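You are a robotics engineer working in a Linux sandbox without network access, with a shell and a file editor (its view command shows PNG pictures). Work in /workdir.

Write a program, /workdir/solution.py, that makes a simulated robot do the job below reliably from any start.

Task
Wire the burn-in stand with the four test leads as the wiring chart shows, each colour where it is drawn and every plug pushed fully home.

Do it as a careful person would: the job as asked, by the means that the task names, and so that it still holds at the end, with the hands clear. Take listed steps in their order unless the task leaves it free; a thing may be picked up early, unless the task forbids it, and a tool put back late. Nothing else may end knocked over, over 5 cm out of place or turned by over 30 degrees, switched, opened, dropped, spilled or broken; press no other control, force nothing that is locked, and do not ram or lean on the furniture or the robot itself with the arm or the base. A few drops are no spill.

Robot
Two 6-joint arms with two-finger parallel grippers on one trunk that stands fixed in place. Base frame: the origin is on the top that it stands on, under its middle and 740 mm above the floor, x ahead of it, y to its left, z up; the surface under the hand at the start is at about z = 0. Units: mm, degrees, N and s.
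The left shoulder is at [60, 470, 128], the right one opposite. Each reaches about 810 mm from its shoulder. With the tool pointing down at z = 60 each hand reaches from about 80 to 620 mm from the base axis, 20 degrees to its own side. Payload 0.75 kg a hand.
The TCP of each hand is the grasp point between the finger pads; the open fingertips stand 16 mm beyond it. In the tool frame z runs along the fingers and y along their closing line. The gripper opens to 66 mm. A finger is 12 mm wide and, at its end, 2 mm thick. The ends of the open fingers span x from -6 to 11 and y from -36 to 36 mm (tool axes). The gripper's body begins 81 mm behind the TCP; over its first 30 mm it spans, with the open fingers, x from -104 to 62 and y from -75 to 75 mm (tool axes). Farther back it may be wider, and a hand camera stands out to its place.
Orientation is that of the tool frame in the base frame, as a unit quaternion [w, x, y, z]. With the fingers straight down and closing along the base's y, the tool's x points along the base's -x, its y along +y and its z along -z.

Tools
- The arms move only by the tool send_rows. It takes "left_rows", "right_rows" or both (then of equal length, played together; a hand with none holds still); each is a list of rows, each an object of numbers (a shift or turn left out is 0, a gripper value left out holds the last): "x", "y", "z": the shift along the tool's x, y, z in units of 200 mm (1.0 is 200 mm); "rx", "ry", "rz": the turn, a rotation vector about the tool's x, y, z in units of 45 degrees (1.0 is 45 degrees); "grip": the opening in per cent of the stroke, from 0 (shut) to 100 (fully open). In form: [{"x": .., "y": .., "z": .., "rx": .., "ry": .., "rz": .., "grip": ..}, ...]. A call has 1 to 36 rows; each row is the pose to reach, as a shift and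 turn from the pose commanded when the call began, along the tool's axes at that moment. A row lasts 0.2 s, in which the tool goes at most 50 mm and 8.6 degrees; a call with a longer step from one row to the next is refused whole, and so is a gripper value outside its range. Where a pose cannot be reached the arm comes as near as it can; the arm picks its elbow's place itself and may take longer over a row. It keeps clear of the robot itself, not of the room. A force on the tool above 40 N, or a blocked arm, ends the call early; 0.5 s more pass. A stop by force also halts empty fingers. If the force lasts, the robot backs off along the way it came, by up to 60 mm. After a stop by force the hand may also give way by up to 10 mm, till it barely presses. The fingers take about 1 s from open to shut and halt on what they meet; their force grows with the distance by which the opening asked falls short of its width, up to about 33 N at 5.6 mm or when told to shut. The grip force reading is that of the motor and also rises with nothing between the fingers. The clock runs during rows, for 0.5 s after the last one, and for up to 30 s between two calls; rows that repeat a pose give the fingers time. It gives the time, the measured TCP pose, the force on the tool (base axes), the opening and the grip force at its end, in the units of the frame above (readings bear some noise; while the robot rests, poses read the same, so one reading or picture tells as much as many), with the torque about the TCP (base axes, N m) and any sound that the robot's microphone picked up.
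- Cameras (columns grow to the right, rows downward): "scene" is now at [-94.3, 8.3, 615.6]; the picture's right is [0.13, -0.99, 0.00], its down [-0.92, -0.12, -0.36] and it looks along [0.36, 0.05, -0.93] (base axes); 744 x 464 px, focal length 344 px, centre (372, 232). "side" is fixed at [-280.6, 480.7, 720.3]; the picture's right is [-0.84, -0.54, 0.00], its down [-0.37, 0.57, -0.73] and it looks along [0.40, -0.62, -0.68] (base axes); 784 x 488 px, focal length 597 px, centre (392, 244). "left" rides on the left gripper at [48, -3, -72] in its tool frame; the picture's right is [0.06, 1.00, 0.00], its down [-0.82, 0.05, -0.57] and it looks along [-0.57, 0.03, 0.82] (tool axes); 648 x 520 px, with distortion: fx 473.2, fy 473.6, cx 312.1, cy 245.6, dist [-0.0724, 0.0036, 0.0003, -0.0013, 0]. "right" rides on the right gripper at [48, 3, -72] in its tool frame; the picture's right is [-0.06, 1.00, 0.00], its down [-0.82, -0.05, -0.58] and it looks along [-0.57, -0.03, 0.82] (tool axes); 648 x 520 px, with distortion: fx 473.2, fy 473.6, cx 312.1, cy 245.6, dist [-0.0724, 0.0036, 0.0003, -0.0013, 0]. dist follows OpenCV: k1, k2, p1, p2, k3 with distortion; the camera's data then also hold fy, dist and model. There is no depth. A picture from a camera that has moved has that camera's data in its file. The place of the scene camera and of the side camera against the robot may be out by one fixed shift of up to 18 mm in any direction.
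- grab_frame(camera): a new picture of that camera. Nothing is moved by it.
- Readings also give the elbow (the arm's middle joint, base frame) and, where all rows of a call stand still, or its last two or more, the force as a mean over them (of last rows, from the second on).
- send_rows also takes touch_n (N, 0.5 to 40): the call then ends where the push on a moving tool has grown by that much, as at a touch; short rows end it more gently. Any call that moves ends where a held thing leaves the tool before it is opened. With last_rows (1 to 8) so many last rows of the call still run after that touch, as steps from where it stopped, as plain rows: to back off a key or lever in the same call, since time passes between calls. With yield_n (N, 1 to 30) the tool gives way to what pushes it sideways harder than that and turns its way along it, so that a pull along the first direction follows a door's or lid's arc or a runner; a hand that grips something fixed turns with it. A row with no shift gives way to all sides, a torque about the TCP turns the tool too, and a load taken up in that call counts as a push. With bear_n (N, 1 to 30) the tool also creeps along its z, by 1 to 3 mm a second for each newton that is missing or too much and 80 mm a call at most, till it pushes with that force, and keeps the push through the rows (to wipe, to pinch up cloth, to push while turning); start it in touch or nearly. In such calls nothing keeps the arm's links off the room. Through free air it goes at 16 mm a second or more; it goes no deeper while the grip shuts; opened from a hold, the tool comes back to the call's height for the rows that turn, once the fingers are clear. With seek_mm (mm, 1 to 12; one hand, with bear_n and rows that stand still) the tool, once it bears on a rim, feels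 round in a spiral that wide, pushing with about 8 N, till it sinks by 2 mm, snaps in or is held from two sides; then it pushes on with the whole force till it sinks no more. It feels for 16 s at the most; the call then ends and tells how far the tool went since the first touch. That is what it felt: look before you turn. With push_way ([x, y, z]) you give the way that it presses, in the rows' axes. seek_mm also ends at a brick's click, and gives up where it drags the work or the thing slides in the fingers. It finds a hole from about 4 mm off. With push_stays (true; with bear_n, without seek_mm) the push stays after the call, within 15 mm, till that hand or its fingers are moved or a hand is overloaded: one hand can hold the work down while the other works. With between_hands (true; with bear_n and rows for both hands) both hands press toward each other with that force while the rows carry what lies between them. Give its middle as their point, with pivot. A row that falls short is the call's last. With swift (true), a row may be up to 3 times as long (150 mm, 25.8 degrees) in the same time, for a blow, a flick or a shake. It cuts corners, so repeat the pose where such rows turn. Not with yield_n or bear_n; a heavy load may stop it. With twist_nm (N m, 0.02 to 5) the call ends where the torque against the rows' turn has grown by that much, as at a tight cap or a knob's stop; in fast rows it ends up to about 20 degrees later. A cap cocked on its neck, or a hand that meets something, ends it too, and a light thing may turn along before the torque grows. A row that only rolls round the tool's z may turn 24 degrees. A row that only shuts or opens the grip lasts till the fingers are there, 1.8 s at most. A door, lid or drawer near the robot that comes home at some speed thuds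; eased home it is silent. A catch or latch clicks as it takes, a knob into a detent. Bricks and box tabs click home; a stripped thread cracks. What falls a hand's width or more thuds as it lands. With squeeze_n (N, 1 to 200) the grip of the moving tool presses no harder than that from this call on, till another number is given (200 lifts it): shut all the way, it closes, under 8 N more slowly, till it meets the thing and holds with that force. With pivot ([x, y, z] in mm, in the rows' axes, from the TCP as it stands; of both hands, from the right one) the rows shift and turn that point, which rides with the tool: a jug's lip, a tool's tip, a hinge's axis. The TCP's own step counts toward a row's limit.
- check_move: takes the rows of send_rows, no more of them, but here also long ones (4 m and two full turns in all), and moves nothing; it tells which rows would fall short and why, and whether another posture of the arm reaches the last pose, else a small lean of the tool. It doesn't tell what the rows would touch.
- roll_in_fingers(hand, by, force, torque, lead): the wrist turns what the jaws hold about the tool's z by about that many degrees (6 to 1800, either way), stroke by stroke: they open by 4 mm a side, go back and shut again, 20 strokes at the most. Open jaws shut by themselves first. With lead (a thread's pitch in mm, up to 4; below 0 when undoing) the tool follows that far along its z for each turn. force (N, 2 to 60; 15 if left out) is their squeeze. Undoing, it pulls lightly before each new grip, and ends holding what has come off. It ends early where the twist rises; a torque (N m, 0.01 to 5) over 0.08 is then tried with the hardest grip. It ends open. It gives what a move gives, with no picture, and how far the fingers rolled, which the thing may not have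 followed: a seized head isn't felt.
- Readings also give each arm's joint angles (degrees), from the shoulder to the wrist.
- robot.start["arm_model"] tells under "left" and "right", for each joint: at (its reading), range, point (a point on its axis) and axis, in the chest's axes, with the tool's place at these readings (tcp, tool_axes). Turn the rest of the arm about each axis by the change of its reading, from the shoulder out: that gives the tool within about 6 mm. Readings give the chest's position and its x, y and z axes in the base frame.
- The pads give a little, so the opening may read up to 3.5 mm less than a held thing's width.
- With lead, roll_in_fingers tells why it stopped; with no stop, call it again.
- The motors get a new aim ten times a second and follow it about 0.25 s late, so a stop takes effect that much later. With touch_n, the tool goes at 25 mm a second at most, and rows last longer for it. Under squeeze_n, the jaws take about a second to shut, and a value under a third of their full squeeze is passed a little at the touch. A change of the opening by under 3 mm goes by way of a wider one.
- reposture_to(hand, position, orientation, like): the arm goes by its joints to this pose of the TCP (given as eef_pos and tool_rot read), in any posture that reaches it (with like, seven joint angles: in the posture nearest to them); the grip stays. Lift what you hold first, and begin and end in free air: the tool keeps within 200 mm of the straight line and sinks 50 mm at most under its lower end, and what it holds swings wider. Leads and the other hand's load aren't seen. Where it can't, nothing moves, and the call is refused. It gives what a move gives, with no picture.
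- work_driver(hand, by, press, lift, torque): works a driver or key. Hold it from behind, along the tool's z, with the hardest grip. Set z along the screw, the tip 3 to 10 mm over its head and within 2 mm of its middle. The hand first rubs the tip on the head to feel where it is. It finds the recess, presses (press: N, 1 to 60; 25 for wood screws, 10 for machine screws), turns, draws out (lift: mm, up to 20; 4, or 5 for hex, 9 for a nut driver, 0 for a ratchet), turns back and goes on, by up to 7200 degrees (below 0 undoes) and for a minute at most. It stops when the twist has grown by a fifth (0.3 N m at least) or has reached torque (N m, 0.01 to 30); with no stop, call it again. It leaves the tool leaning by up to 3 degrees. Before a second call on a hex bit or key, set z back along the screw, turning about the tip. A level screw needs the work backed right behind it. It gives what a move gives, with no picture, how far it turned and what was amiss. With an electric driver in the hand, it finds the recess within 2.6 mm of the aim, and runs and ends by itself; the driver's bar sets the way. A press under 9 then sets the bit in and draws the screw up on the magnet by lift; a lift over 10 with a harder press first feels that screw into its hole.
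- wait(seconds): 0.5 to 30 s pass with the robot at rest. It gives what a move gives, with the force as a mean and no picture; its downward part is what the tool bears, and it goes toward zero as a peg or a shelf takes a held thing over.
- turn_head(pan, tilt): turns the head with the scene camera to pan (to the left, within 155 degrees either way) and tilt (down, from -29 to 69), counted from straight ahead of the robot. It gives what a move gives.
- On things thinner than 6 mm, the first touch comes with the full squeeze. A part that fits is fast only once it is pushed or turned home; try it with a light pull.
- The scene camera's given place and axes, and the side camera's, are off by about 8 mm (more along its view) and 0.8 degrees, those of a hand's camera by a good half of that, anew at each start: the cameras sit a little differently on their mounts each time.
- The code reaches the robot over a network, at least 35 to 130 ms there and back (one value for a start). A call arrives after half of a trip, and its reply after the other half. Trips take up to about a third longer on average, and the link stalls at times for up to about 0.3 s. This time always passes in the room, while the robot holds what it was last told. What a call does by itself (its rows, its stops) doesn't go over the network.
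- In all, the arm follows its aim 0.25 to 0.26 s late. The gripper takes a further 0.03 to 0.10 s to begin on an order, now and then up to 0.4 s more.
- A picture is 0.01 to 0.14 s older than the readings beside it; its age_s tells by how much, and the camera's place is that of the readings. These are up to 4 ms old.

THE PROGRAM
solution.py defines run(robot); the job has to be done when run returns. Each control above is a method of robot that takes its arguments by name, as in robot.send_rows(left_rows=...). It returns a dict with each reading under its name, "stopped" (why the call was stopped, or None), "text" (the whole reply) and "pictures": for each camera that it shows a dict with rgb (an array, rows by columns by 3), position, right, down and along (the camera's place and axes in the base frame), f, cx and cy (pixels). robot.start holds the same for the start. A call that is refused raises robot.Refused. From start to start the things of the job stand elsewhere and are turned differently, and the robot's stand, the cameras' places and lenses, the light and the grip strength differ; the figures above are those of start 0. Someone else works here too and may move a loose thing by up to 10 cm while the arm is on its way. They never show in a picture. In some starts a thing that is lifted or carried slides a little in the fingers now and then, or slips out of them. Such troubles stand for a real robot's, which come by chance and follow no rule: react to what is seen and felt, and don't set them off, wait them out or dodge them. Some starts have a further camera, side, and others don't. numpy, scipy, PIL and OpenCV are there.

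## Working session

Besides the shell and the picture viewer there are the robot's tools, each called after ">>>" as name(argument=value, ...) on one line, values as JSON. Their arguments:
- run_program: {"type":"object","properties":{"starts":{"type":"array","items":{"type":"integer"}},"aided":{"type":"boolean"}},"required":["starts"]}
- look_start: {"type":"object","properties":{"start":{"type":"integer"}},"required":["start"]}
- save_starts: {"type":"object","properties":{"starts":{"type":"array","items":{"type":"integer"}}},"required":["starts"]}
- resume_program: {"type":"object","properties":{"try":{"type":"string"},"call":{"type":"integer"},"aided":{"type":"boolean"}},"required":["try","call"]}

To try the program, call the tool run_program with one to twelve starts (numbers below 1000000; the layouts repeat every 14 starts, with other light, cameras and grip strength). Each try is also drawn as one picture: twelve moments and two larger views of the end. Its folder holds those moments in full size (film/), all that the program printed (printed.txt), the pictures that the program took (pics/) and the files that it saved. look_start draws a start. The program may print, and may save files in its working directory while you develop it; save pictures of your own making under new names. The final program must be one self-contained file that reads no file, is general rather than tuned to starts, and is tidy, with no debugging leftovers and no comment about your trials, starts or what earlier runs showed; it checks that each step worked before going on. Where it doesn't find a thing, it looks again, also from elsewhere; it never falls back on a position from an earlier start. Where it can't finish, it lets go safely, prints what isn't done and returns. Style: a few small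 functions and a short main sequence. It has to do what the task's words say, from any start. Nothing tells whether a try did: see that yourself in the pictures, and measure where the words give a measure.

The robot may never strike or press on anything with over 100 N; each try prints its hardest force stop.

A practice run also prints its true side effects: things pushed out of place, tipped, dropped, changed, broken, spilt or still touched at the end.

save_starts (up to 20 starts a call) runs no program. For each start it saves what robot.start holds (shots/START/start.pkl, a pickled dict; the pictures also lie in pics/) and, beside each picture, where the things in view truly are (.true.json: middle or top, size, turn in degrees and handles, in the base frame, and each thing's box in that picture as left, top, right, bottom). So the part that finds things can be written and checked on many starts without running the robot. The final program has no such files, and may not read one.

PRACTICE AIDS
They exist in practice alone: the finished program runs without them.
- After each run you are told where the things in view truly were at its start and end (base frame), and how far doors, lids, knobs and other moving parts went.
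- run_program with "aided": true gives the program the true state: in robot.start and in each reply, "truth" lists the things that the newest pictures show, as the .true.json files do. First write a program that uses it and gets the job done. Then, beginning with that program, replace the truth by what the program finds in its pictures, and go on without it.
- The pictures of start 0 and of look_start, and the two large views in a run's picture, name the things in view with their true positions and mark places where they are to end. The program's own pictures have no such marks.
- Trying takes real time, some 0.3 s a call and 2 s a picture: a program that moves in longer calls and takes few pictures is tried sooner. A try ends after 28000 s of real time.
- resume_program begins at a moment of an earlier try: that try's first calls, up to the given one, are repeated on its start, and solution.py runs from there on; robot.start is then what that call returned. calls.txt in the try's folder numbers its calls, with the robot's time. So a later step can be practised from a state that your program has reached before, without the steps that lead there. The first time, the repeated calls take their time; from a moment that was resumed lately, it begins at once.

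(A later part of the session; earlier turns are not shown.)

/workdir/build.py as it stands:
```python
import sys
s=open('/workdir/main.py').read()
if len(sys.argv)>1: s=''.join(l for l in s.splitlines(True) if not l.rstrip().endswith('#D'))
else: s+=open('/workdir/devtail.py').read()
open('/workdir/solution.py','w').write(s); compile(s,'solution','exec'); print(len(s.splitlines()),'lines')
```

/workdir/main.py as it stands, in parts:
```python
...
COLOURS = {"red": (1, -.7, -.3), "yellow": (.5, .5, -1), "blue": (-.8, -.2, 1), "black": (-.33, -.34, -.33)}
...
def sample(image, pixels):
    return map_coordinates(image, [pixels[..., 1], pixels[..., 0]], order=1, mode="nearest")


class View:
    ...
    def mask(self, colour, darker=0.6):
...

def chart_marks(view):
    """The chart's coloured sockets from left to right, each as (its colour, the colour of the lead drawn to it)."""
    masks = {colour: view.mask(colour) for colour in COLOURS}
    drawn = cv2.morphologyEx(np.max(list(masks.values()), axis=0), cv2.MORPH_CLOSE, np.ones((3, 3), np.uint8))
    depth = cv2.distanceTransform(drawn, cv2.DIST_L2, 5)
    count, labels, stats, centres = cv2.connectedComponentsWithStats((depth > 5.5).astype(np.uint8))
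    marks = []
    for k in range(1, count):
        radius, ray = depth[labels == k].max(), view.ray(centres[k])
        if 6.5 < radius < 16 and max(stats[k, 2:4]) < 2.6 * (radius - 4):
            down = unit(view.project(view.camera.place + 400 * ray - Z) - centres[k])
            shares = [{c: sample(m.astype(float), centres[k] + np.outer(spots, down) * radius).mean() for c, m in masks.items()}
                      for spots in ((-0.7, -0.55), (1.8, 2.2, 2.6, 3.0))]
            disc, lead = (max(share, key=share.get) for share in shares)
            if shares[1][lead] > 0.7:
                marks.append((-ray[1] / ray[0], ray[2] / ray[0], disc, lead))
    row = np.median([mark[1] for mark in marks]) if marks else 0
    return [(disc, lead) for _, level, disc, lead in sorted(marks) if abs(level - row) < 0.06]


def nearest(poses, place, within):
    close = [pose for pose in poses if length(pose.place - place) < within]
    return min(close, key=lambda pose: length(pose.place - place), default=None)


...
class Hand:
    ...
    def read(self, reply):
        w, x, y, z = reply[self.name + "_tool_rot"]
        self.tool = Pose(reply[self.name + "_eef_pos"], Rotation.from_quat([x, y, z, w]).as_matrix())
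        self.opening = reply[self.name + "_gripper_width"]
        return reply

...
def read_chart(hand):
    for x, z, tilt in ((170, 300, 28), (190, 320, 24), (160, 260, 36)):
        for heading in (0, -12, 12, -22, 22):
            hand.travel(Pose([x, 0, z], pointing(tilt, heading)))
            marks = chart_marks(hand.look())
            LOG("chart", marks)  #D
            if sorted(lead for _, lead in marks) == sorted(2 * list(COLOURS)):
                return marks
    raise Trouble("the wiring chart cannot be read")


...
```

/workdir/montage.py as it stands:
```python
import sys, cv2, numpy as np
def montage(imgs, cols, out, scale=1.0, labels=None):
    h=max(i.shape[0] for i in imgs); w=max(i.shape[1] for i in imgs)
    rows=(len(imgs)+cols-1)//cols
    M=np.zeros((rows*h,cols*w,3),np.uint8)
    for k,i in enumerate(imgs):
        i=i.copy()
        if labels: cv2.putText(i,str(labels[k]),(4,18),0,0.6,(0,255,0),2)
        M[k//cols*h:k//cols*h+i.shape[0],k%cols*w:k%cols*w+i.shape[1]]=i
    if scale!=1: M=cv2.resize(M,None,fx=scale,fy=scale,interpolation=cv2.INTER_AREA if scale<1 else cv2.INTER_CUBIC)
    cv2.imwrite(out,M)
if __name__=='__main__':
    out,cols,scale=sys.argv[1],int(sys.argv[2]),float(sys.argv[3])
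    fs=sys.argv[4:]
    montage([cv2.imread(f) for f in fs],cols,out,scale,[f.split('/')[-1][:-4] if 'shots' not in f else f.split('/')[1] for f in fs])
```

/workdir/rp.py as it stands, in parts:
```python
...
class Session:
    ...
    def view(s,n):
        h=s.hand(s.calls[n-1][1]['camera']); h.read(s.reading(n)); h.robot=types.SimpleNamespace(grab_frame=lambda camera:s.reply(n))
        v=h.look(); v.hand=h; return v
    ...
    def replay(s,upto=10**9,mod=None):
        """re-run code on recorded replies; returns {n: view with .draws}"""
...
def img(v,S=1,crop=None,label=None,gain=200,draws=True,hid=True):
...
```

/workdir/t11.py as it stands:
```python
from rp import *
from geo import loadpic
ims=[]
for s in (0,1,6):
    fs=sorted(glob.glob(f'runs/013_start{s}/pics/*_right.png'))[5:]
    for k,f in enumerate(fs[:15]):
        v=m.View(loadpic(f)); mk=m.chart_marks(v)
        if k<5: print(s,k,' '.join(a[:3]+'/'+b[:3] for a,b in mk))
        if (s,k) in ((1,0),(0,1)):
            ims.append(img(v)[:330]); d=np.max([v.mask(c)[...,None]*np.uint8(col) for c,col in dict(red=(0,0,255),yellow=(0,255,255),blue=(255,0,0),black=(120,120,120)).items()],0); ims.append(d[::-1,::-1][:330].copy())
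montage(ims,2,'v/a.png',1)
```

View /workdir/v/a.png

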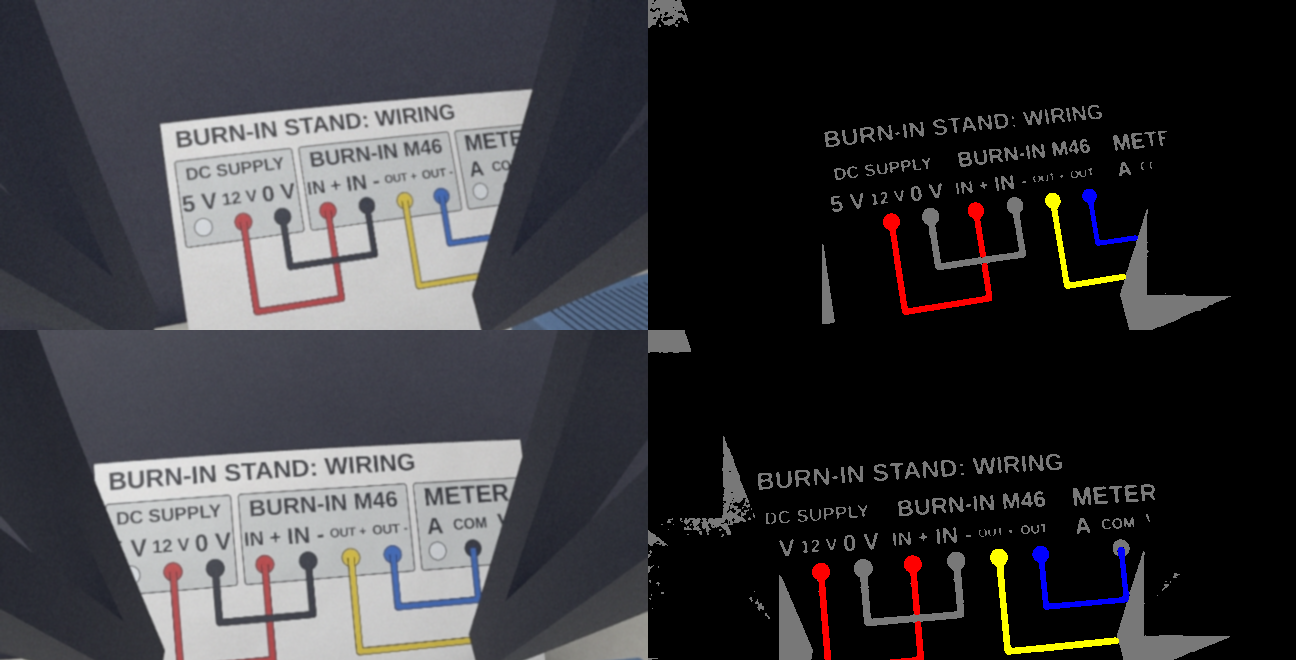

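```bash
cd /workdir && python3 - <<'EOF'
s=open('main.py').read()
a=s.index('def chart_marks'); b=s.index('def nearest')
s=s[:a]+'''def chart_marks(view):
    """The chart's coloured sockets from left to right, each as (its colour, the colour of the lead drawn to it)."""
    masks = {colour: view.mask(colour).astype(np.float32) for colour in COLOURS}
    drawn = cv2.morphologyEx(np.max(list(masks.values()), axis=0), cv2.MORPH_CLOSE, np.ones((3, 3)))
    depth = cv2.distanceTransform(drawn.astype(np.uint8), cv2.DIST_L2, 5)
    count, labels, stats, centres = cv2.connectedComponentsWithStats((depth > 5.5).astype(np.uint8))
    fan = np.radians(np.arange(-35, 36, 5))
    down = -np.c_[np.sin(fan), np.cos(fan)]  # the hand cameras' pictures are upside down
    marks = []
    for k in range(1, count):
        radius, centre = depth[labels == k].max(), centres[k]
        if 6.3 < radius < 16 and max(stats[k, 2:4]) < 2.6 * (radius - 4):
            disc = {c: sample(mask, centre - 0.65 * radius * down).mean() for c, mask in masks.items()}
            line = {c: sample(mask, centre + radius * np.multiply.outer((1.6, 2, 2.4, 2.8), down)).mean(0).max() for c, mask in masks.items()}
            if max(line.values()) > 0.8 and sample(drawn, centre - 1.4 * radius * down).mean() < 0.3:
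                marks.append((-centre[0], max(disc, key=disc.get), max(line, key=line.get)))
    return [mark[1:] for mark in sorted(marks)]


'''+s[b:]
s=s.replace("""((170, 300, 28), (190, 320, 24), (160, 260, 36)):
        for heading in (0, -12, 12, -22, 22):""","""((160, 300, 15), (160, 340, 8), (185, 280, 14)):
        for heading in (0, -9, 9, -18, 18, -27, 27):""")
open('main.py','w').write(s)
EOF
python3 t11.py && python3 build.py
```

```text
0 0 red/red bla/bla red/red bla/bla yel/yel
0 1 red/red bla/bla red/red bla/bla yel/yel blu/blu
0 2 bla/bla red/red bla/bla red/red
0 3 red/red bla/bla red/red bla/bla yel/yel blu/blu bla/blu
0 4 red/red
1 0 red/red bla/bla red/red bla/bla yel/yel blu/blu bla/blu
1 1 red/red bla/bla yel/yel blu/blu bla/blu red/yel
1 2 bla/bla red/red bla/bla red/red bla/bla yel/yel blu/blu
1 3 bla/bla yel/yel blu/blu bla/blu red/yel
1 4 bla/bla red/red bla/bla red/red bla/bla yel/bla
6 0 bla/bla red/red bla/bla yel/yel blu/blu bla/blu red/yel
6 1 bla/bla yel/yel blu/blu bla/blu red/yel
6 2 red/red bla/bla red/red bla/bla yel/yel blu/blu bla/blu
6 3 yel/yel blu/blu bla/blu red/yel
6 4 red/red bla/bla red/red bla/bla yel/yel blu/blu
638 lines
```

>>> run_program(starts=[0,6], aided=true)

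```text
start 0: the program ran to its end; ended at 419 s after 394 calls; force stops 1, the hardest at 40 N; side effects: none; picture: runs/014_start0/film.png
truly, at the start (base frame, mm): black test lead middle [-8.0, 187.0, 3.0]; black plug middle [118.0, 217.0, 7.0], turned -92.0 degrees; black plug middle [116.0, 147.0, 7.0], turned -92.0 degrees; red test lead middle [109.0, -100.0, 3.0]; red plug middle [190.0, 2.0, 7.0], turned -54.0 degrees; red plug middle [232.0, -55.0, 7.0], turned -54.0 degrees; blue test lead middle [70.0, -202.0, 3.0]; blue plug middle [188.0, -141.0, 7.0], turned -77.0 degrees; blue plug middle [196.0, -208.0, 7.0], turned -81.0 degrees; yellow test lead middle [99.0, -275.0, 4.0]; yellow plug middle [223.0, -260.0, 7.0], turned -98.0 degrees; yellow plug middle [221.0, -328.0, 7.0], turned -102.0 degrees; wiring chart middle [531.0, -139.0, 133.0], turned -93.0 degrees
truly, at the end (base frame, mm): black test lead middle [-8.0, 187.0, 3.0]; black plug middle [118.0, 217.0, 7.0], turned -92.0 degrees; black plug middle [116.0, 147.0, 7.0], turned -92.0 degrees; red test lead middle [110.0, -101.0, 3.0]; red plug middle [190.0, 2.0, 7.0], turned -54.0 degrees; red plug middle [232.0, -55.0, 7.0], turned -54.0 degrees; blue test lead middle [161.0, -213.0, 17.0]; blue plug middle [279.0, -125.0, 38.0], turned -90.0 degrees; blue plug middle [279.0, -300.0, 38.0], turned -90.0 degrees; yellow test lead middle [177.0, -215.0, 19.0]; yellow plug middle [279.0, -78.0, 38.0], turned -89.0 degrees; yellow plug middle [279.0, -350.0, 38.0], turned -90.0 degrees; wiring chart middle [531.0, -139.0, 133.0], turned -93.0 degrees
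not done: ['red', 'black', 'red', 'black']

start 6: the program ran to its end; ended at 888 s after 923 calls; force stops 0; side effects: none; picture: runs/014_start6/film.png
truly, at the start (base frame, mm): black test lead middle [76.0, 275.0, 3.0]; black plug middle [202.0, 310.0, 7.0], turned -90.0 degrees; black plug middle [202.0, 240.0, 7.0], turned -90.0 degrees; red test lead middle [69.0, 85.0, 3.0]; red plug middle [198.0, 102.0, 7.0], turned -98.0 degrees; red plug middle [189.0, 33.0, 7.0], turned -98.0 degrees; blue test lead middle [108.0, -106.0, 3.0]; blue plug middle [202.0, -17.0, 7.0], turned -62.0 degrees; blue plug middle [235.0, -79.0, 7.0], turned -62.0 degrees; yellow test lead middle [19.0, -278.0, 3.0]; yellow plug middle [132.0, -214.0, 7.0], turned -76.0 degrees; yellow plug middle [149.0, -282.0, 7.0], turned -76.0 degrees; wiring chart middle [528.0, 78.0, 133.0], turned -91.0 degrees
truly, at the end (base frame, mm): black test lead middle [126.0, 248.0, 11.0]; black plug middle [202.0, 310.0, 7.0], turned -88.0 degrees; black plug middle [279.0, 250.0, 38.0], turned -90.0 degrees; red test lead middle [123.0, 121.0, 11.0]; red plug middle [279.0, 125.0, 38.0], turned -90.0 degrees; red plug middle [189.0, 32.0, 7.0], turned -104.0 degrees; blue test lead middle [161.0, -115.0, 17.0]; blue plug middle [279.0, -25.0, 38.0], turned -90.0 degrees; blue plug middle [279.0, -200.0, 38.0], turned -90.0 degrees; yellow test lead middle [171.0, -131.0, 27.0]; yellow plug middle [279.0, -250.0, 38.0], turned -90.0 degrees; yellow plug middle [238.0, 18.0, 7.0], turned 125.0 degrees
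not done: ['red', 'black', 'yellow']
```

```bash
cd /workdir && grep -v " held " runs/014_start0/log.txt | cut -c1-210 | head -75
```

```text
  16 calibrate left [-3.4 2.0 1.5] 0.93
  30 calibrate right [0.6 -4.1 3.3] 0.82
  33 chart ((red red) (black black) (red red) (black black) (yellow yellow))
  36 chart ((red red) (black black) (red red) (black black) (yellow yellow) (blue blue) (blue blue))
  39 chart ((red red) (black black) (red red) (red red) (black black))
  42 chart ((red red) (black black) (red red) (black black) (yellow yellow) (blue blue) (black blue) (red yellow))
  64 row ((red [284.4 192.7 31.2]) (black [278.1 141.8 29.5]) (red [286.7 16.7 39.1]) (black [290.9 -30.1 41.4]) (yellow [294.7 -85.6 45.7]) (blue [299.6 -133.4 47.3]) (black [300.8 -311.1 41.4]) (red [302.8 -3
  75 plugs {red: (([188.6 -4.9 0.1] 41.83 1.00) ([236.9 -58.1 -0.0] 41.54 1.00)), black: (([131.6 137.1 0.2] 2.96 1.00) ([127.3 207.6 -0.9] 3.31 1.00) ([97.4 134.6 5.9] 3.84 1.00))}
  76 === job left black [278.1 141.8 29.5] [131.6 137.1 0.2]
  80 TROUBLE the plug is no longer where it was
  93 plugs {red: (([188.3 -4.8 0.9] 41.72 1.00) ([236.8 -57.9 0.0] 41.59 1.00)), black: (([132.0 137.0 0.4] 2.81 0.97) ([127.6 207.3 -1.2] 3.38 0.97) ([97.3 134.8 5.9] 3.79 1.00))}
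  94 === job left black [278.1 141.8 29.5] [132.0 137.0 0.4]
  98 TROUBLE the plug is no longer where it was
 111 plugs {red: (([188.6 -4.9 0.2] 41.72 1.00) ([237.0 -58.0 -0.2] 41.56 1.00)), black: (([131.7 136.8 -0.1] 2.49 1.00) ([127.5 207.8 0.3] 3.21 1.00) ([97.5 134.8 5.9] 4.06 1.00))}
 112 === job left black [278.1 141.8 29.5] [131.7 136.8 -0.1]
 116 TROUBLE the plug is no longer where it was
 129 plugs {red: (([188.4 -5.2 0.1] 41.76 1.00) ([236.7 -58.3 0.1] 41.80 1.00)), black: (([131.7 137.0 0.2] 2.92 0.97) ([127.4 207.6 -0.3] 3.25 1.00) ([97.4 134.7 5.1] 4.55 1.00))}
 130 === job left black [278.1 141.8 29.5] [131.7 137.0 0.2]
 134 TROUBLE the plug is no longer where it was
 147 plugs {red: (([188.5 -5.1 -0.2] 41.69 1.00) ([236.9 -58.3 -0.4] 41.67 1.00)), black: (([131.9 137.7 0.7] 2.80 0.97) ([127.4 207.6 -1.4] 3.37 1.00) ([97.4 134.4 5.9] 3.82 0.98))}
 148 === job left black [278.1 141.8 29.5] [131.9 137.7 0.7]
 152 TROUBLE the plug is no longer where it was
 165 plugs {red: (([188.3 -5.2 0.4] 41.73 1.00) ([236.7 -58.3 -0.1] 41.77 1.00)), black: (([131.5 137.4 0.9] 2.76 1.00) ([127.1 207.6 -0.6] 3.21 1.00) ([97.3 134.8 5.2] 4.36 1.00))}
 166 === job left black [278.1 141.8 29.5] [131.5 137.4 0.9]
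 170 TROUBLE the plug is no longer where it was
 185 plugs {blue: (([193.1 -152.6 -5.9] 15.27 1.00) ([203.0 -222.4 -1.9] 9.95 1.00)), yellow: (([224.7 -338.3 -4.3] -10.00 1.00) ([223.6 -267.9 -2.6] -5.94 0.99))}
 186 === job right blue [299.6 -133.4 47.3] [193.1 -152.6 -5.9]
 190 plug 75 [196.8 -148.0 4.1] [-2.1 -0.3 14.7] 0.96 1.00
 192 plug 22 [195.0 -146.7 6.5] [-2.2 0.1 14.7] 0.94 1.00
 195 down [2.1 4.8 1.7] [0.6 -0.1 0.3]
 197 shut [1.6 4.1 2.0] 11.90
 203 disc [298.0 -129.2 39.5] [0.0 -0.4 1.1] 1.00 1.00
 205 track tip [-21.9 2.5 0.6] turn [-0.3 -0.1 0.6] [297.2 -129.4 39.2] 1.00 0.78
 207 track tip [-8.4 0.9 -0.9] turn [0.2 -0.0 -0.1] [297.0 -129.7 39.0] 1.00 0.70
 209 track tip [-4.1 0.4 -0.6] turn [0.2 0.0 -0.0] [297.0 -129.9 38.9] 1.00 0.59
 210   . {bear_n: 7} [275.4 -130.1 50.1] F [-6.9 -7.8 3.1] 11.90 () 
 211 track tip [13.3 0.0 -1.5] turn [0.2 0.4 -0.5] [296.4 -130.1 38.8] 1.00 0.20
 212   . {bear_n: 25} [282.2 -129.9 49.8] F [-25.8 -2.8 1.4] 11.90 (heard: snap) 
 213 track tip [19.6 1.3 -3.2] turn [-0.1 3.2 1.7] [296.4 -130.1 38.8] 0.00 0.00
 214   . {bear_n: 2} [282.1 -131.1 49.5] F [-4.8 5.1 0.1] 11.90 () 
 215 track tip [20.1 0.0 -2.0] turn [0.7 0.7 0.8] [296.3 -130.0 38.7] 1.00 0.16
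 230 plugs {blue: (([208.7 -224.9 -5.3] -4.47 1.00) ([290.8 -131.3 18.8] 2.37 1.00)), yellow: (([224.6 -337.9 -4.3] -9.99 1.00) ([224.4 -266.9 -5.1] -5.64 0.99))}
 231 === job right yellow [302.8 -362.3 41.9] [224.6 -337.9 -4.3]
 235 plug 75 [227.0 -335.9 4.5] [-0.8 -0.1 -10.2] 0.99 0.98
 237 plug 22 [226.2 -333.9 6.2] [-2.1 -0.8 -10.3] 1.00 1.00
 240 down [2.1 4.8 2.4] [0.6 -0.6 0.1]
 242 shut [1.7 3.5 3.4] 11.90
 249 disc [297.3 -354.3 37.7] [0.0 0.4 1.4] 1.00 1.00
 251 track tip [-20.6 -1.5 -2.3] turn [-0.4 0.1 0.3] [296.0 -354.1 37.1] 1.00 1.00
 253 track tip [-10.4 0.7 -0.2] turn [-0.1 0.1 -0.1] [296.0 -354.3 37.2] 1.00 0.75
 255 track tip [-3.4 0.9 0.5] turn [-0.1 0.1 -0.1] [296.0 -354.5 36.8] 1.00 0.45
 257 track tip [-2.5 0.5 0.6] turn [-0.1 0.1 -0.1] [295.9 -354.2 37.1] 1.00 0.41
 259 track tip [-1.9 0.4 1.1] turn [0.0 0.0 -0.2] [295.8 -354.4 36.9] 1.00 0.36
 261 track tip [-1.3 0.8 1.1] turn [0.1 -0.1 -0.1] [295.7 -354.5 37.1] 1.00 0.38
 263 track tip [-1.8 0.8 0.1] turn [0.3 -0.2 -0.4] [295.6 -354.6 37.0] 1.00 0.41
 265 track tip [-3.1 -0.1 -0.7] turn [0.3 -0.1 -0.3] [295.8 -354.7 37.3] 1.00 0.44
 266   . {bear_n: 7} [261.8 -356.6 44.6] F [-9.5 -1.6 -0.5] 11.90 () 
 267 track tip [0.6 -1.9 -5.9] turn [-0.2 0.9 -0.0] [295.3 -354.0 36.9] 1.00 0.59
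 268   . {bear_n: 1} [261.7 -355.9 45.8] F [-5.8 -0.1 0.2] 11.90 () 
 270 track tip [-0.9 -0.6 0.6] turn [-0.2 0.5 0.0] [295.6 -354.2 37.0] 1.00 0.36
 272 track tip [-2.2 1.4 2.1] turn [0.1 0.3 -0.1] [295.7 -354.6 37.0] 1.00 0.45
 274 track tip [-0.5 2.4 2.6] turn [0.4 -0.2 -0.1] [295.6 -354.9 37.1] 1.00 0.39
 276 track tip [-3.4 -0.4 -1.5] turn [0.2 0.1 0.0] [295.6 -354.4 36.8] 1.00 0.50
 278 track tip [-3.7 -0.8 -0.6] turn [0.2 0.0 -0.0] [295.7 -354.5 36.9] 1.00 0.47
 280 track tip [-4.4 -1.0 -0.8] turn [0.1 0.1 0.0] [295.7 -354.5 37.1] 1.00 0.56
 281   . {bear_n: 7} [272.5 -354.9 49.3] F [-5.1 -1.3 2.4] 11.90 () 
 282 track tip [11.4 0.2 -0.6] turn [-0.0 0.5 0.3] [295.6 -354.4 36.9] 1.00 0.19
 283   . {bear_n: 25} [279.3 -354.5 49.3] F [0.8 0.2 3.7] 11.90 (heard: snap) stopped in row 10 (right hand): the force on the tool passed its limit at 40 N (the readings are from after the stop); the commanded
 284 track tip [18.1 0.5 -2.1] turn [-0.5 3.3 0.8] [295.1 -354.3 36.6] 1.00 0.17
 285   . {bear_n: 2} [279.3 -354.5 49.6] F [-2.1 0.9 -0.9] 11.90 () 
 286 track tip [18.3 0.4 -2.3] turn [-0.5 3.8 1.0] [294.7 -354.3 36.9] 1.00 0.17
 301 plugs {blue: (([291.3 -131.4 18.0] 2.29 1.00) ([208.1 -224.5 -2.5] -4.67 0.99)), yellow: (([227.1 -267.7 -6.5] 10.94 1.00) ([287.2 -360.3 24.9] 2.15 1.00))}
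 302 === job right blue [300.8 -311.1 41.4] [208.1 -224.5 -2.5]
 306 plug 75 [210.8 -218.9 3.2] [-1.6 -0.5 -5.0] 0.92 0.95
 309 plug 22 [207.9 -216.8 6.2] [-1.5 -0.8 -4.5] 0.96 1.00
```

```bash
cd /workdir && grep -E "===|TROUBLE|snap|plugs" runs/014_start6/log.txt | cut -c1-260
```

```text
  66 plugs {red: (([206.0 99.6 -4.9] -8.14 1.00) ([192.5 30.9 -5.0] -5.89 0.99)), black: (([208.9 241.5 0.2] 0.41 1.00) ([208.0 312.3 0.9] 0.93 1.00))}
  67 === job left black [298.8 243.8 37.5] [208.9 241.5 0.2]
  91 TROUBLE the socket is not in sight
 105 plugs {red: (([206.4 99.3 -6.5] -7.93 1.00) ([192.8 30.6 -5.9] -5.90 1.00)), black: (([204.1 229.0 0.2] 4.74 1.00) ([208.3 312.2 0.4] 1.92 1.00))}
 106 === job left black [298.8 243.8 37.5] [204.1 229.0 0.2]
 131   . {bear_n: 25} [277.7 246.0 50.4] F [-27.9 5.2 -5.6] 11.80 (heard: snap) 
 149 plugs {red: (([206.4 99.5 -5.3] -7.78 1.00) ([192.4 30.8 -6.2] -6.08 1.00)), black: (([208.6 312.3 0.8] 2.39 1.00) ([291.2 251.8 32.0] 0.94 0.61))}
 150 === job left red [295.5 117.9 38.6] [206.4 99.5 -5.3]
 172 TROUBLE the socket is not in sight
 186 plugs {red: (([200.6 96.0 -5.9] -13.95 1.00) ([192.6 30.5 -5.4] -6.93 1.00)), black: (([208.0 312.2 1.5] 2.38 0.99))}
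 187 === job left red [295.5 117.9 38.6] [200.6 96.0 -5.9]
 269 TROUBLE the pin does not find the hole
 282 plugs {red: (([254.6 123.2 -4.2] -9.95 1.00) ([193.0 30.7 -5.6] -9.78 1.00)), black: (([205.0 309.7 2.0] 4.04 1.00))}
 283 === job left red [295.5 117.9 38.6] [254.6 123.2 -4.2]
 365 TROUBLE the pin does not find the hole
 379 plugs {red: (([248.8 125.0 -6.7] -10.27 1.00) ([193.7 30.9 -7.5] -11.73 0.99)), black: (([205.1 309.9 1.2] 3.67 1.00))}
 380 === job left red [295.5 117.9 38.6] [248.8 125.0 -6.7]
 405   . {bear_n: 25} [277.6 120.5 50.7] F [-28.3 4.1 3.5] 11.80 (heard: snap) 
 425 plugs {blue: (([243.6 -78.1 -6.8] 27.68 1.00) ([207.4 -19.3 -3.7] 26.47 1.00)), yellow: (([152.7 -283.1 -6.6] 13.83 1.00) ([134.2 -216.5 -1.8] 13.09 0.99))}
 426 === job right blue [296.4 -32.6 40.4] [207.4 -19.3 -3.7]
 535 TROUBLE the pin does not find the hole
 548 plugs {blue: (([248.5 -22.5 -6.3] -1.01 1.00) ([243.1 -77.1 -6.2] 18.77 0.99)), yellow: (([133.8 -216.9 -2.5] 13.06 1.00) ([150.3 -286.3 -1.4] 13.32 1.00))}
 549 === job right blue [296.4 -32.6 40.4] [248.5 -22.5 -6.3]
 651 TROUBLE the pin does not find the hole
 665 plugs {blue: (([249.9 -28.2 -6.2] -5.01 1.00) ([243.7 -76.6 -6.4] 15.42 0.96)), yellow: (([134.1 -217.1 -3.5] 12.93 1.00) ([150.9 -286.9 -2.8] 12.89 1.00))}
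 666 === job right blue [296.4 -32.6 40.4] [249.9 -28.2 -6.2]
 701   . {bear_n: 25} [276.4 -24.5 56.3] F [-0.7 -1.7 -2.3] 12.10 (heard: snap) stopped in row 21 (right hand): the arm was blocked; the commanded pose is now the measured one
 719 plugs {blue: (([240.3 -82.0 -2.8] 11.44 1.00) ([294.3 -27.3 20.7] 0.29 0.78)), yellow: (([134.0 -216.8 -2.2] 13.05 1.00) ([150.7 -286.9 -2.9] 13.02 1.00))}
 720 === job right yellow [296.7 -250.6 36.1] [134.0 -216.8 -2.2]
 750   . {bear_n: 25} [275.8 -250.0 51.0] F [-28.9 -3.7 -4.7] 11.80 (heard: snap) 
 768 plugs {blue: (([243.9 -76.2 -7.6] 13.87 0.99) ([293.7 -27.4 21.7] 0.55 0.87)), yellow: (([153.0 -283.4 -6.3] 12.51 1.00) ([294.9 -246.9 15.1] 0.32 0.99))}
 769 === job right blue [295.4 -199.2 38.2] [243.9 -76.2 -7.6]
 794   . {bear_n: 25} [276.1 -199.7 50.6] F [-26.4 -4.8 1.3] 11.80 (heard: snap) 
 812 plugs {blue: (([289.1 -204.6 23.7] -0.34 1.00) ([294.3 -27.5 21.0] 0.41 0.82)), yellow: (([150.9 -286.9 -2.1] 11.76 1.00) ([294.1 -247.2 16.5] 0.33 1.00))}
 813 === job right yellow [295.6 14.6 40.4] [150.9 -286.9 -2.1]
 914 TROUBLE the pin does not find the hole
```

```bash
cd /workdir && python3 - <<'EOF'
from rp import *
S=Session('014_start0'); V=S.replay(82); print(sorted(V))
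ims=[img(V[n],label=n) for n in sorted(V)[-4:]]
for n in sorted(V)[-4:]: print(n,V[n].tool.place,[(p.place,round(p.agree,2),round(p.seen,2)) for _,p in V[n].draws])
S=Session('014_start6'); V=S.replay(92); print(sorted(V))
ims+=[img(V[n],label=n) for n in sorted(V)[-5:-1]]
montage(ims,4,'v/a.png',0.75)
EOF
```

```text
[7, 10, 13, 16, 21, 24, 27, 30, 33, 36, 39, 42, 47, 50, 53, 58, 61, 64, 69, 72, 75, 80]
69 [165.5 300.2 218.5] [(array([131.6, 137.1,   0.2]), np.float64(1.0), np.float64(0.89)), (array([ 97.6, 367.1,   7.5]), np.float64(0.26), np.float64(0.53)), (array([ 98.1, 442.4,   7.5]), np.float64(0.56), np.float64(0.66)), (array([127.3, 207.6,  -0.9]), np.float64(1.0), np.float64(0.83))]
72 [163.6 149.4 217.8] [(array([307.6, 219. ,   9.3]), np.float64(0.34), np.float64(1.0)), (array([114. , 136.4,   3.8]), np.float64(1.0), np.float64(0.8)), (array([109.8, 206.5,   4.2]), np.float64(1.0), np.float64(0.73)), (array([305.1, 164.1,   4.7]), np.float64(0.29), np.float64(1.0)), (array([353.2, 148.4,   7.8]), np.float64(0.27), np.float64(1.0))]
75 [164.1  -0.7 220.1] [(array([188.6,  -4.9,   0.1]), np.float64(1.0), np.float64(1.0)), (array([236.9, -58.1,  -0. ]), np.float64(1.0), np.float64(1.0)), (array([303.4,  30.4,   3.2]), np.float64(0.34), np.float64(1.0)), (array([ 97.4, 134.6,   5.9]), np.float64(1.0), np.float64(0.66)), (array([ 93.3, 201.8,   9.2]), np.float64(1.0), np.float64(0.27)), (array([312.2, -17.4,   3.3]), np.float64(0.3), np.float64(1.0)), (array([420.2,  26.9,   5.1]), np.float64(0.4), np.float64(1.0)), (array([448.1, 188.9,   8.7]), np.float64(0.3), np.float64(1.0)), (array([470.6,  23.1,   9.9]), np.float64(0.41), np.float64(1.0))]
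80 [114.2 135.7  93.6] [(array([119.8, 138. ,   3.9]), np.float64(0.48), np.float64(0.4)), (array([106.5, 202.9,   2. ]), np.float64(0.44), np.float64(0.51)), (array([342.9, 164.7,   9.8]), np.float64(0.37), np.float64(1.0))]
[7, 10, 13, 16, 21, 24, 27, 30, 33, 38, 41, 44, 49, 52, 55, 60, 63, 66, 71, 73, 83, 85, 87, 89, 91]
```

View /workdir/v/a.png

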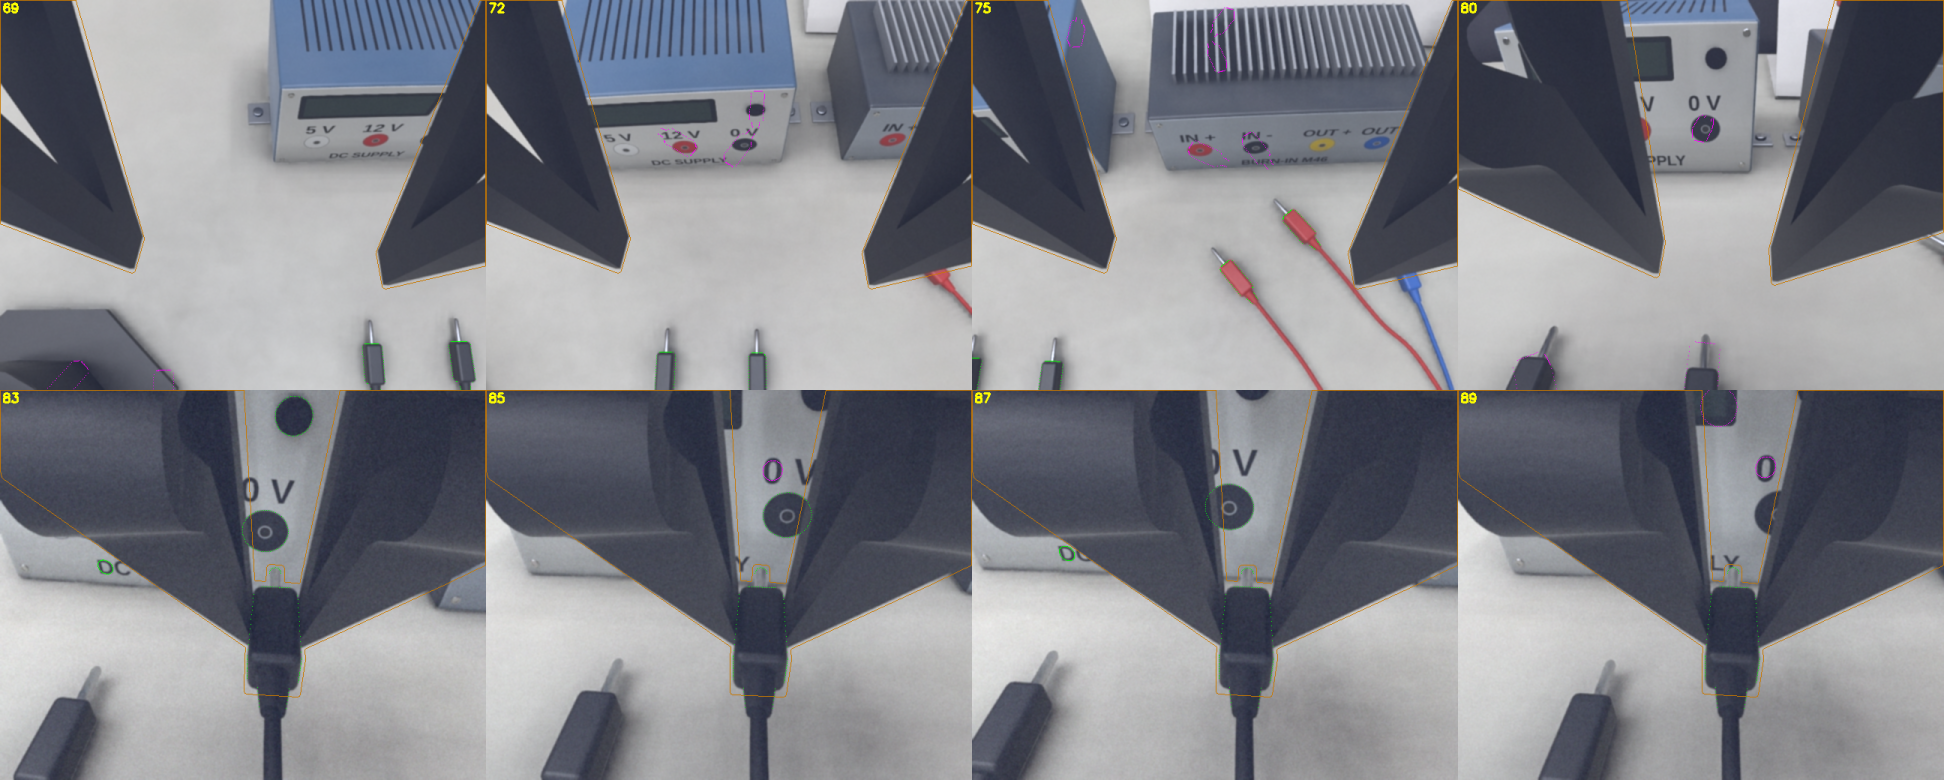

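```bash
cd /workdir && awk '$1>=76 && $1<=92 || $1>=196 && $1<=225 || $1>=436 && $1<=470' runs/014_start6/log.txt | cut -c1-150; python3 - <<'EOF'
from rp import *
S=Session('014_start6'); V=S.replay(480)
print([(p.place,round(p.agree,2),round(p.seen,2)) for _,p in V[83].draws])
ns=[n for n in V if 200<n<222][1::2][:4]+[n for n in V if 440<n<475][1::3][:4]
montage([img(V[n],3,(260,170,420,440),n) for n in ns],4,'v/a.png',0.8)
EOF
```

```text
  77 down [1.2 -4.7 0.7] [-0.4 0.1 0.0]
  79 shut [0.9 -3.0 1.3] 11.80
  83 held [4.9 0.1 11.0] [-0.3 1.0 -0.1] 0.99 0.75
  85 held [5.0 0.1 11.1] [-0.1 -0.1 0.2] 0.96 0.75
  87 held [4.9 0.1 11.1] [-0.1 0.3 -0.2] 0.93 0.75
  89 held [5.0 0.1 11.0] [-0.0 -0.3 0.1] 0.89 0.75
  91 held [4.9 0.1 11.2] [-0.0 -0.4 -0.1] 0.92 0.75
  91 TROUBLE the socket is not in sight
 196 down [1.4 -4.0 1.3] [-0.4 -0.1 -0.6]
 198 shut [0.7 -2.3 1.2] 11.80
 203 held [2.1 0.1 11.8] [-0.1 -1.6 -0.5] 0.94 0.71
 203 disc [290.4 118.8 40.4] [-0.0 -0.9 -0.7] 1.00 0.77
 205 held [2.2 0.2 11.6] [0.0 -0.4 0.3] 0.93 0.72
 205 track tip [-21.7 3.4 -1.6] turn [0.3 -0.0 0.5] [290.7 119.5 39.9] 1.00 0.89
 207 held [2.7 0.2 12.3] [-0.2 -6.6 0.2] 0.77 0.77
 207 track tip [-9.3 0.8 -1.0] turn [0.3 0.2 -0.0] [290.8 119.6 39.9] 1.00 0.77
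 209 held [2.4 0.2 13.3] [-0.3 -10.4 0.3] 0.81 0.76
 209 track tip [-3.4 -0.2 -0.6] turn [0.2 0.2 -0.0] [290.8 119.6 39.8] 1.00 0.59
 210   . {bear_n: 7} [260.0 118.4 49.5] F [-8.4 8.8 3.6] 11.80 () 
 211 held [0.6 0.5 8.0] [-0.0 6.1 1.7] 0.37 0.54
 211 track tip [3.7 -1.7 -2.3] turn [0.4 0.9 0.2] [290.9 119.9 39.7] 1.00 0.42
 212   . {bear_n: 1} [259.7 118.3 49.4] F [-2.2 0.6 1.1] 11.80 () 
 214 held [2.2 0.1 11.4] [-0.3 0.5 0.4] 0.74 0.72
 214 track tip [-1.0 -0.1 -3.7] turn [0.8 0.6 -0.1] [290.9 119.7 39.6] 1.00 0.62
 216 held [2.6 0.4 12.9] [-0.3 -8.8 1.5] 0.82 0.77
 216 track tip [-2.6 -1.3 -0.6] turn [0.5 0.5 -0.3] [290.7 119.6 39.6] 1.00 0.52
 218 held [2.5 0.2 12.6] [-0.2 -5.7 0.7] 0.81 0.76
 218 track tip [-3.0 -0.7 0.8] turn [0.4 0.4 -0.3] [290.9 119.7 39.4] 1.00 0.52
 220 held [2.6 0.1 12.8] [-0.2 -7.6 0.3] 0.83 0.76
 220 track tip [-3.0 0.1 0.1] turn [0.5 0.5 -0.3] [290.6 119.8 39.7] 1.00 0.48
 221   . {bear_n: 7} [259.4 120.2 52.8] F [-8.5 4.8 -0.6] 11.80 () 
 222 held [1.3 0.1 8.9] [-0.1 1.7 -0.1] 0.51 0.60
 222 track tip [2.9 -0.6 1.1] turn [0.4 1.1 -1.0] [290.7 120.2 39.8] 1.00 0.34
 223   . {bear_n: 1} [259.1 119.7 52.9] F [-1.8 -1.6 -0.6] 11.80 () 
 225 held [2.5 0.3 12.4] [-0.2 -5.3 1.0] 0.75 0.75
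 225 track tip [2.2 2.3 -0.3] turn [0.7 0.6 -0.3] [290.7 120.0 39.6] 1.00 0.38
 437 down [0.6 2.7 6.9] [1.5 -0.0 -0.1]
 439 shut [0.7 2.5 6.8] 11.80
 443 held [2.8 0.1 16.9] [-0.1 0.1 -0.2] 0.84 0.66
 443 disc [292.0 -24.2 40.1] [-0.0 -0.9 -0.2] 1.00 0.86
 445 held [2.9 0.1 17.0] [-0.1 -1.0 -0.3] 0.92 0.66
 445 track tip [-20.2 -2.6 -2.6] turn [-0.5 -0.0 -0.1] [291.5 -23.9 40.1] 1.00 1.00
 447 held [2.7 0.1 18.2] [-0.1 -5.3 -0.6] 0.81 0.66
 447 track tip [-8.2 -2.1 -0.8] turn [-0.2 -0.1 -0.2] [291.3 -24.3 40.0] 1.00 0.73
 449 held [2.8 0.1 17.2] [-0.2 -1.4 -0.3] 0.81 0.66
 449 track tip [-3.4 2.3 0.7] turn [0.2 -0.1 0.0] [291.0 -24.1 39.8] 1.00 0.47
 451 held [3.1 -0.3 17.8] [0.2 -6.0 -2.1] 0.77 0.68
 451 track tip [-2.6 2.0 0.4] turn [0.2 -0.1 -0.0] [291.3 -24.1 39.6] 1.00 0.47
 453 held [2.9 0.1 17.7] [-0.1 -3.9 -0.5] 0.83 0.66
 453 track tip [-3.8 -0.9 -3.4] turn [-0.2 0.1 0.1] [291.0 -24.3 39.8] 1.00 0.67
 455 held [2.7 0.1 18.0] [-0.0 -4.5 -0.4] 0.79 0.66
 455 track tip [-3.8 -1.7 -3.4] turn [-0.4 0.1 0.1] [291.3 -24.1 39.7] 1.00 0.72
 457 held [2.5 0.3 19.3] [0.1 -9.0 -0.6] 0.79 0.66
 457 track tip [-3.3 -0.5 -0.2] turn [-0.5 0.1 0.0] [291.1 -24.4 39.8] 1.00 0.58
 458   . {bear_n: 7} [257.9 -19.2 60.6] F [-6.7 -6.1 -0.1] 11.80 () 
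 459 held [2.7 0.1 18.3] [-0.1 -6.1 -0.6] 0.75 0.66
 459 track tip [2.0 6.0 4.1] turn [-0.0 0.7 1.2] [291.1 -24.4 39.8] 0.00 0.00
 460   . {bear_n: 1} [257.9 -19.1 60.5] F [-2.1 2.8 0.7] 11.80 () 
 462 held [2.8 0.1 17.5] [-0.1 -3.2 -0.3] 0.83 0.66
 462 track tip [1.7 -3.1 -5.6] turn [-0.7 0.5 0.3] [291.1 -24.3 39.7] 1.00 0.61
 464 held [3.0 0.1 16.6] [-0.1 -0.4 0.0] 0.79 0.65
 464 track tip [0.9 -5.0 -4.8] turn [-1.2 0.5 -0.1] [291.1 -24.0 39.8] 1.00 0.58
 466 held [2.9 0.1 17.4] [-0.2 -3.0 -0.3] 0.86 0.66
 466 track tip [-3.8 0.2 2.5] turn [-1.1 0.3 0.0] [291.5 -24.0 39.9] 1.00 0.48
 468 held [3.0 -0.1 17.0] [-0.1 -1.9 -0.6] 0.83 0.67
 468 track tip [-3.7 0.7 2.7] turn [-0.9 0.3 0.0] [291.4 -24.0 39.9] 1.00 0.45
 470 held [3.0 0.0 16.9] [-0.2 -1.1 -0.2] 0.79 0.66
 470 track tip [-3.3 1.8 2.8] turn [-0.6 0.2 0.1] [291.3 -24.1 39.8] 1.00 0.44
[(array([219.3, 239.7,  46.5]), np.float64(0.99), np.float64(0.75)), (array([364. , 232.9,  77.2]), np.float64(1.0), np.float64(1.0)), (array([294.1, 244.2,  39.8]), np.float64(1.0), np.float64(0.69)), (array([ 529. ,  452.1, -145.2]), np.float64(0.84), np.float64(1.0))]
```

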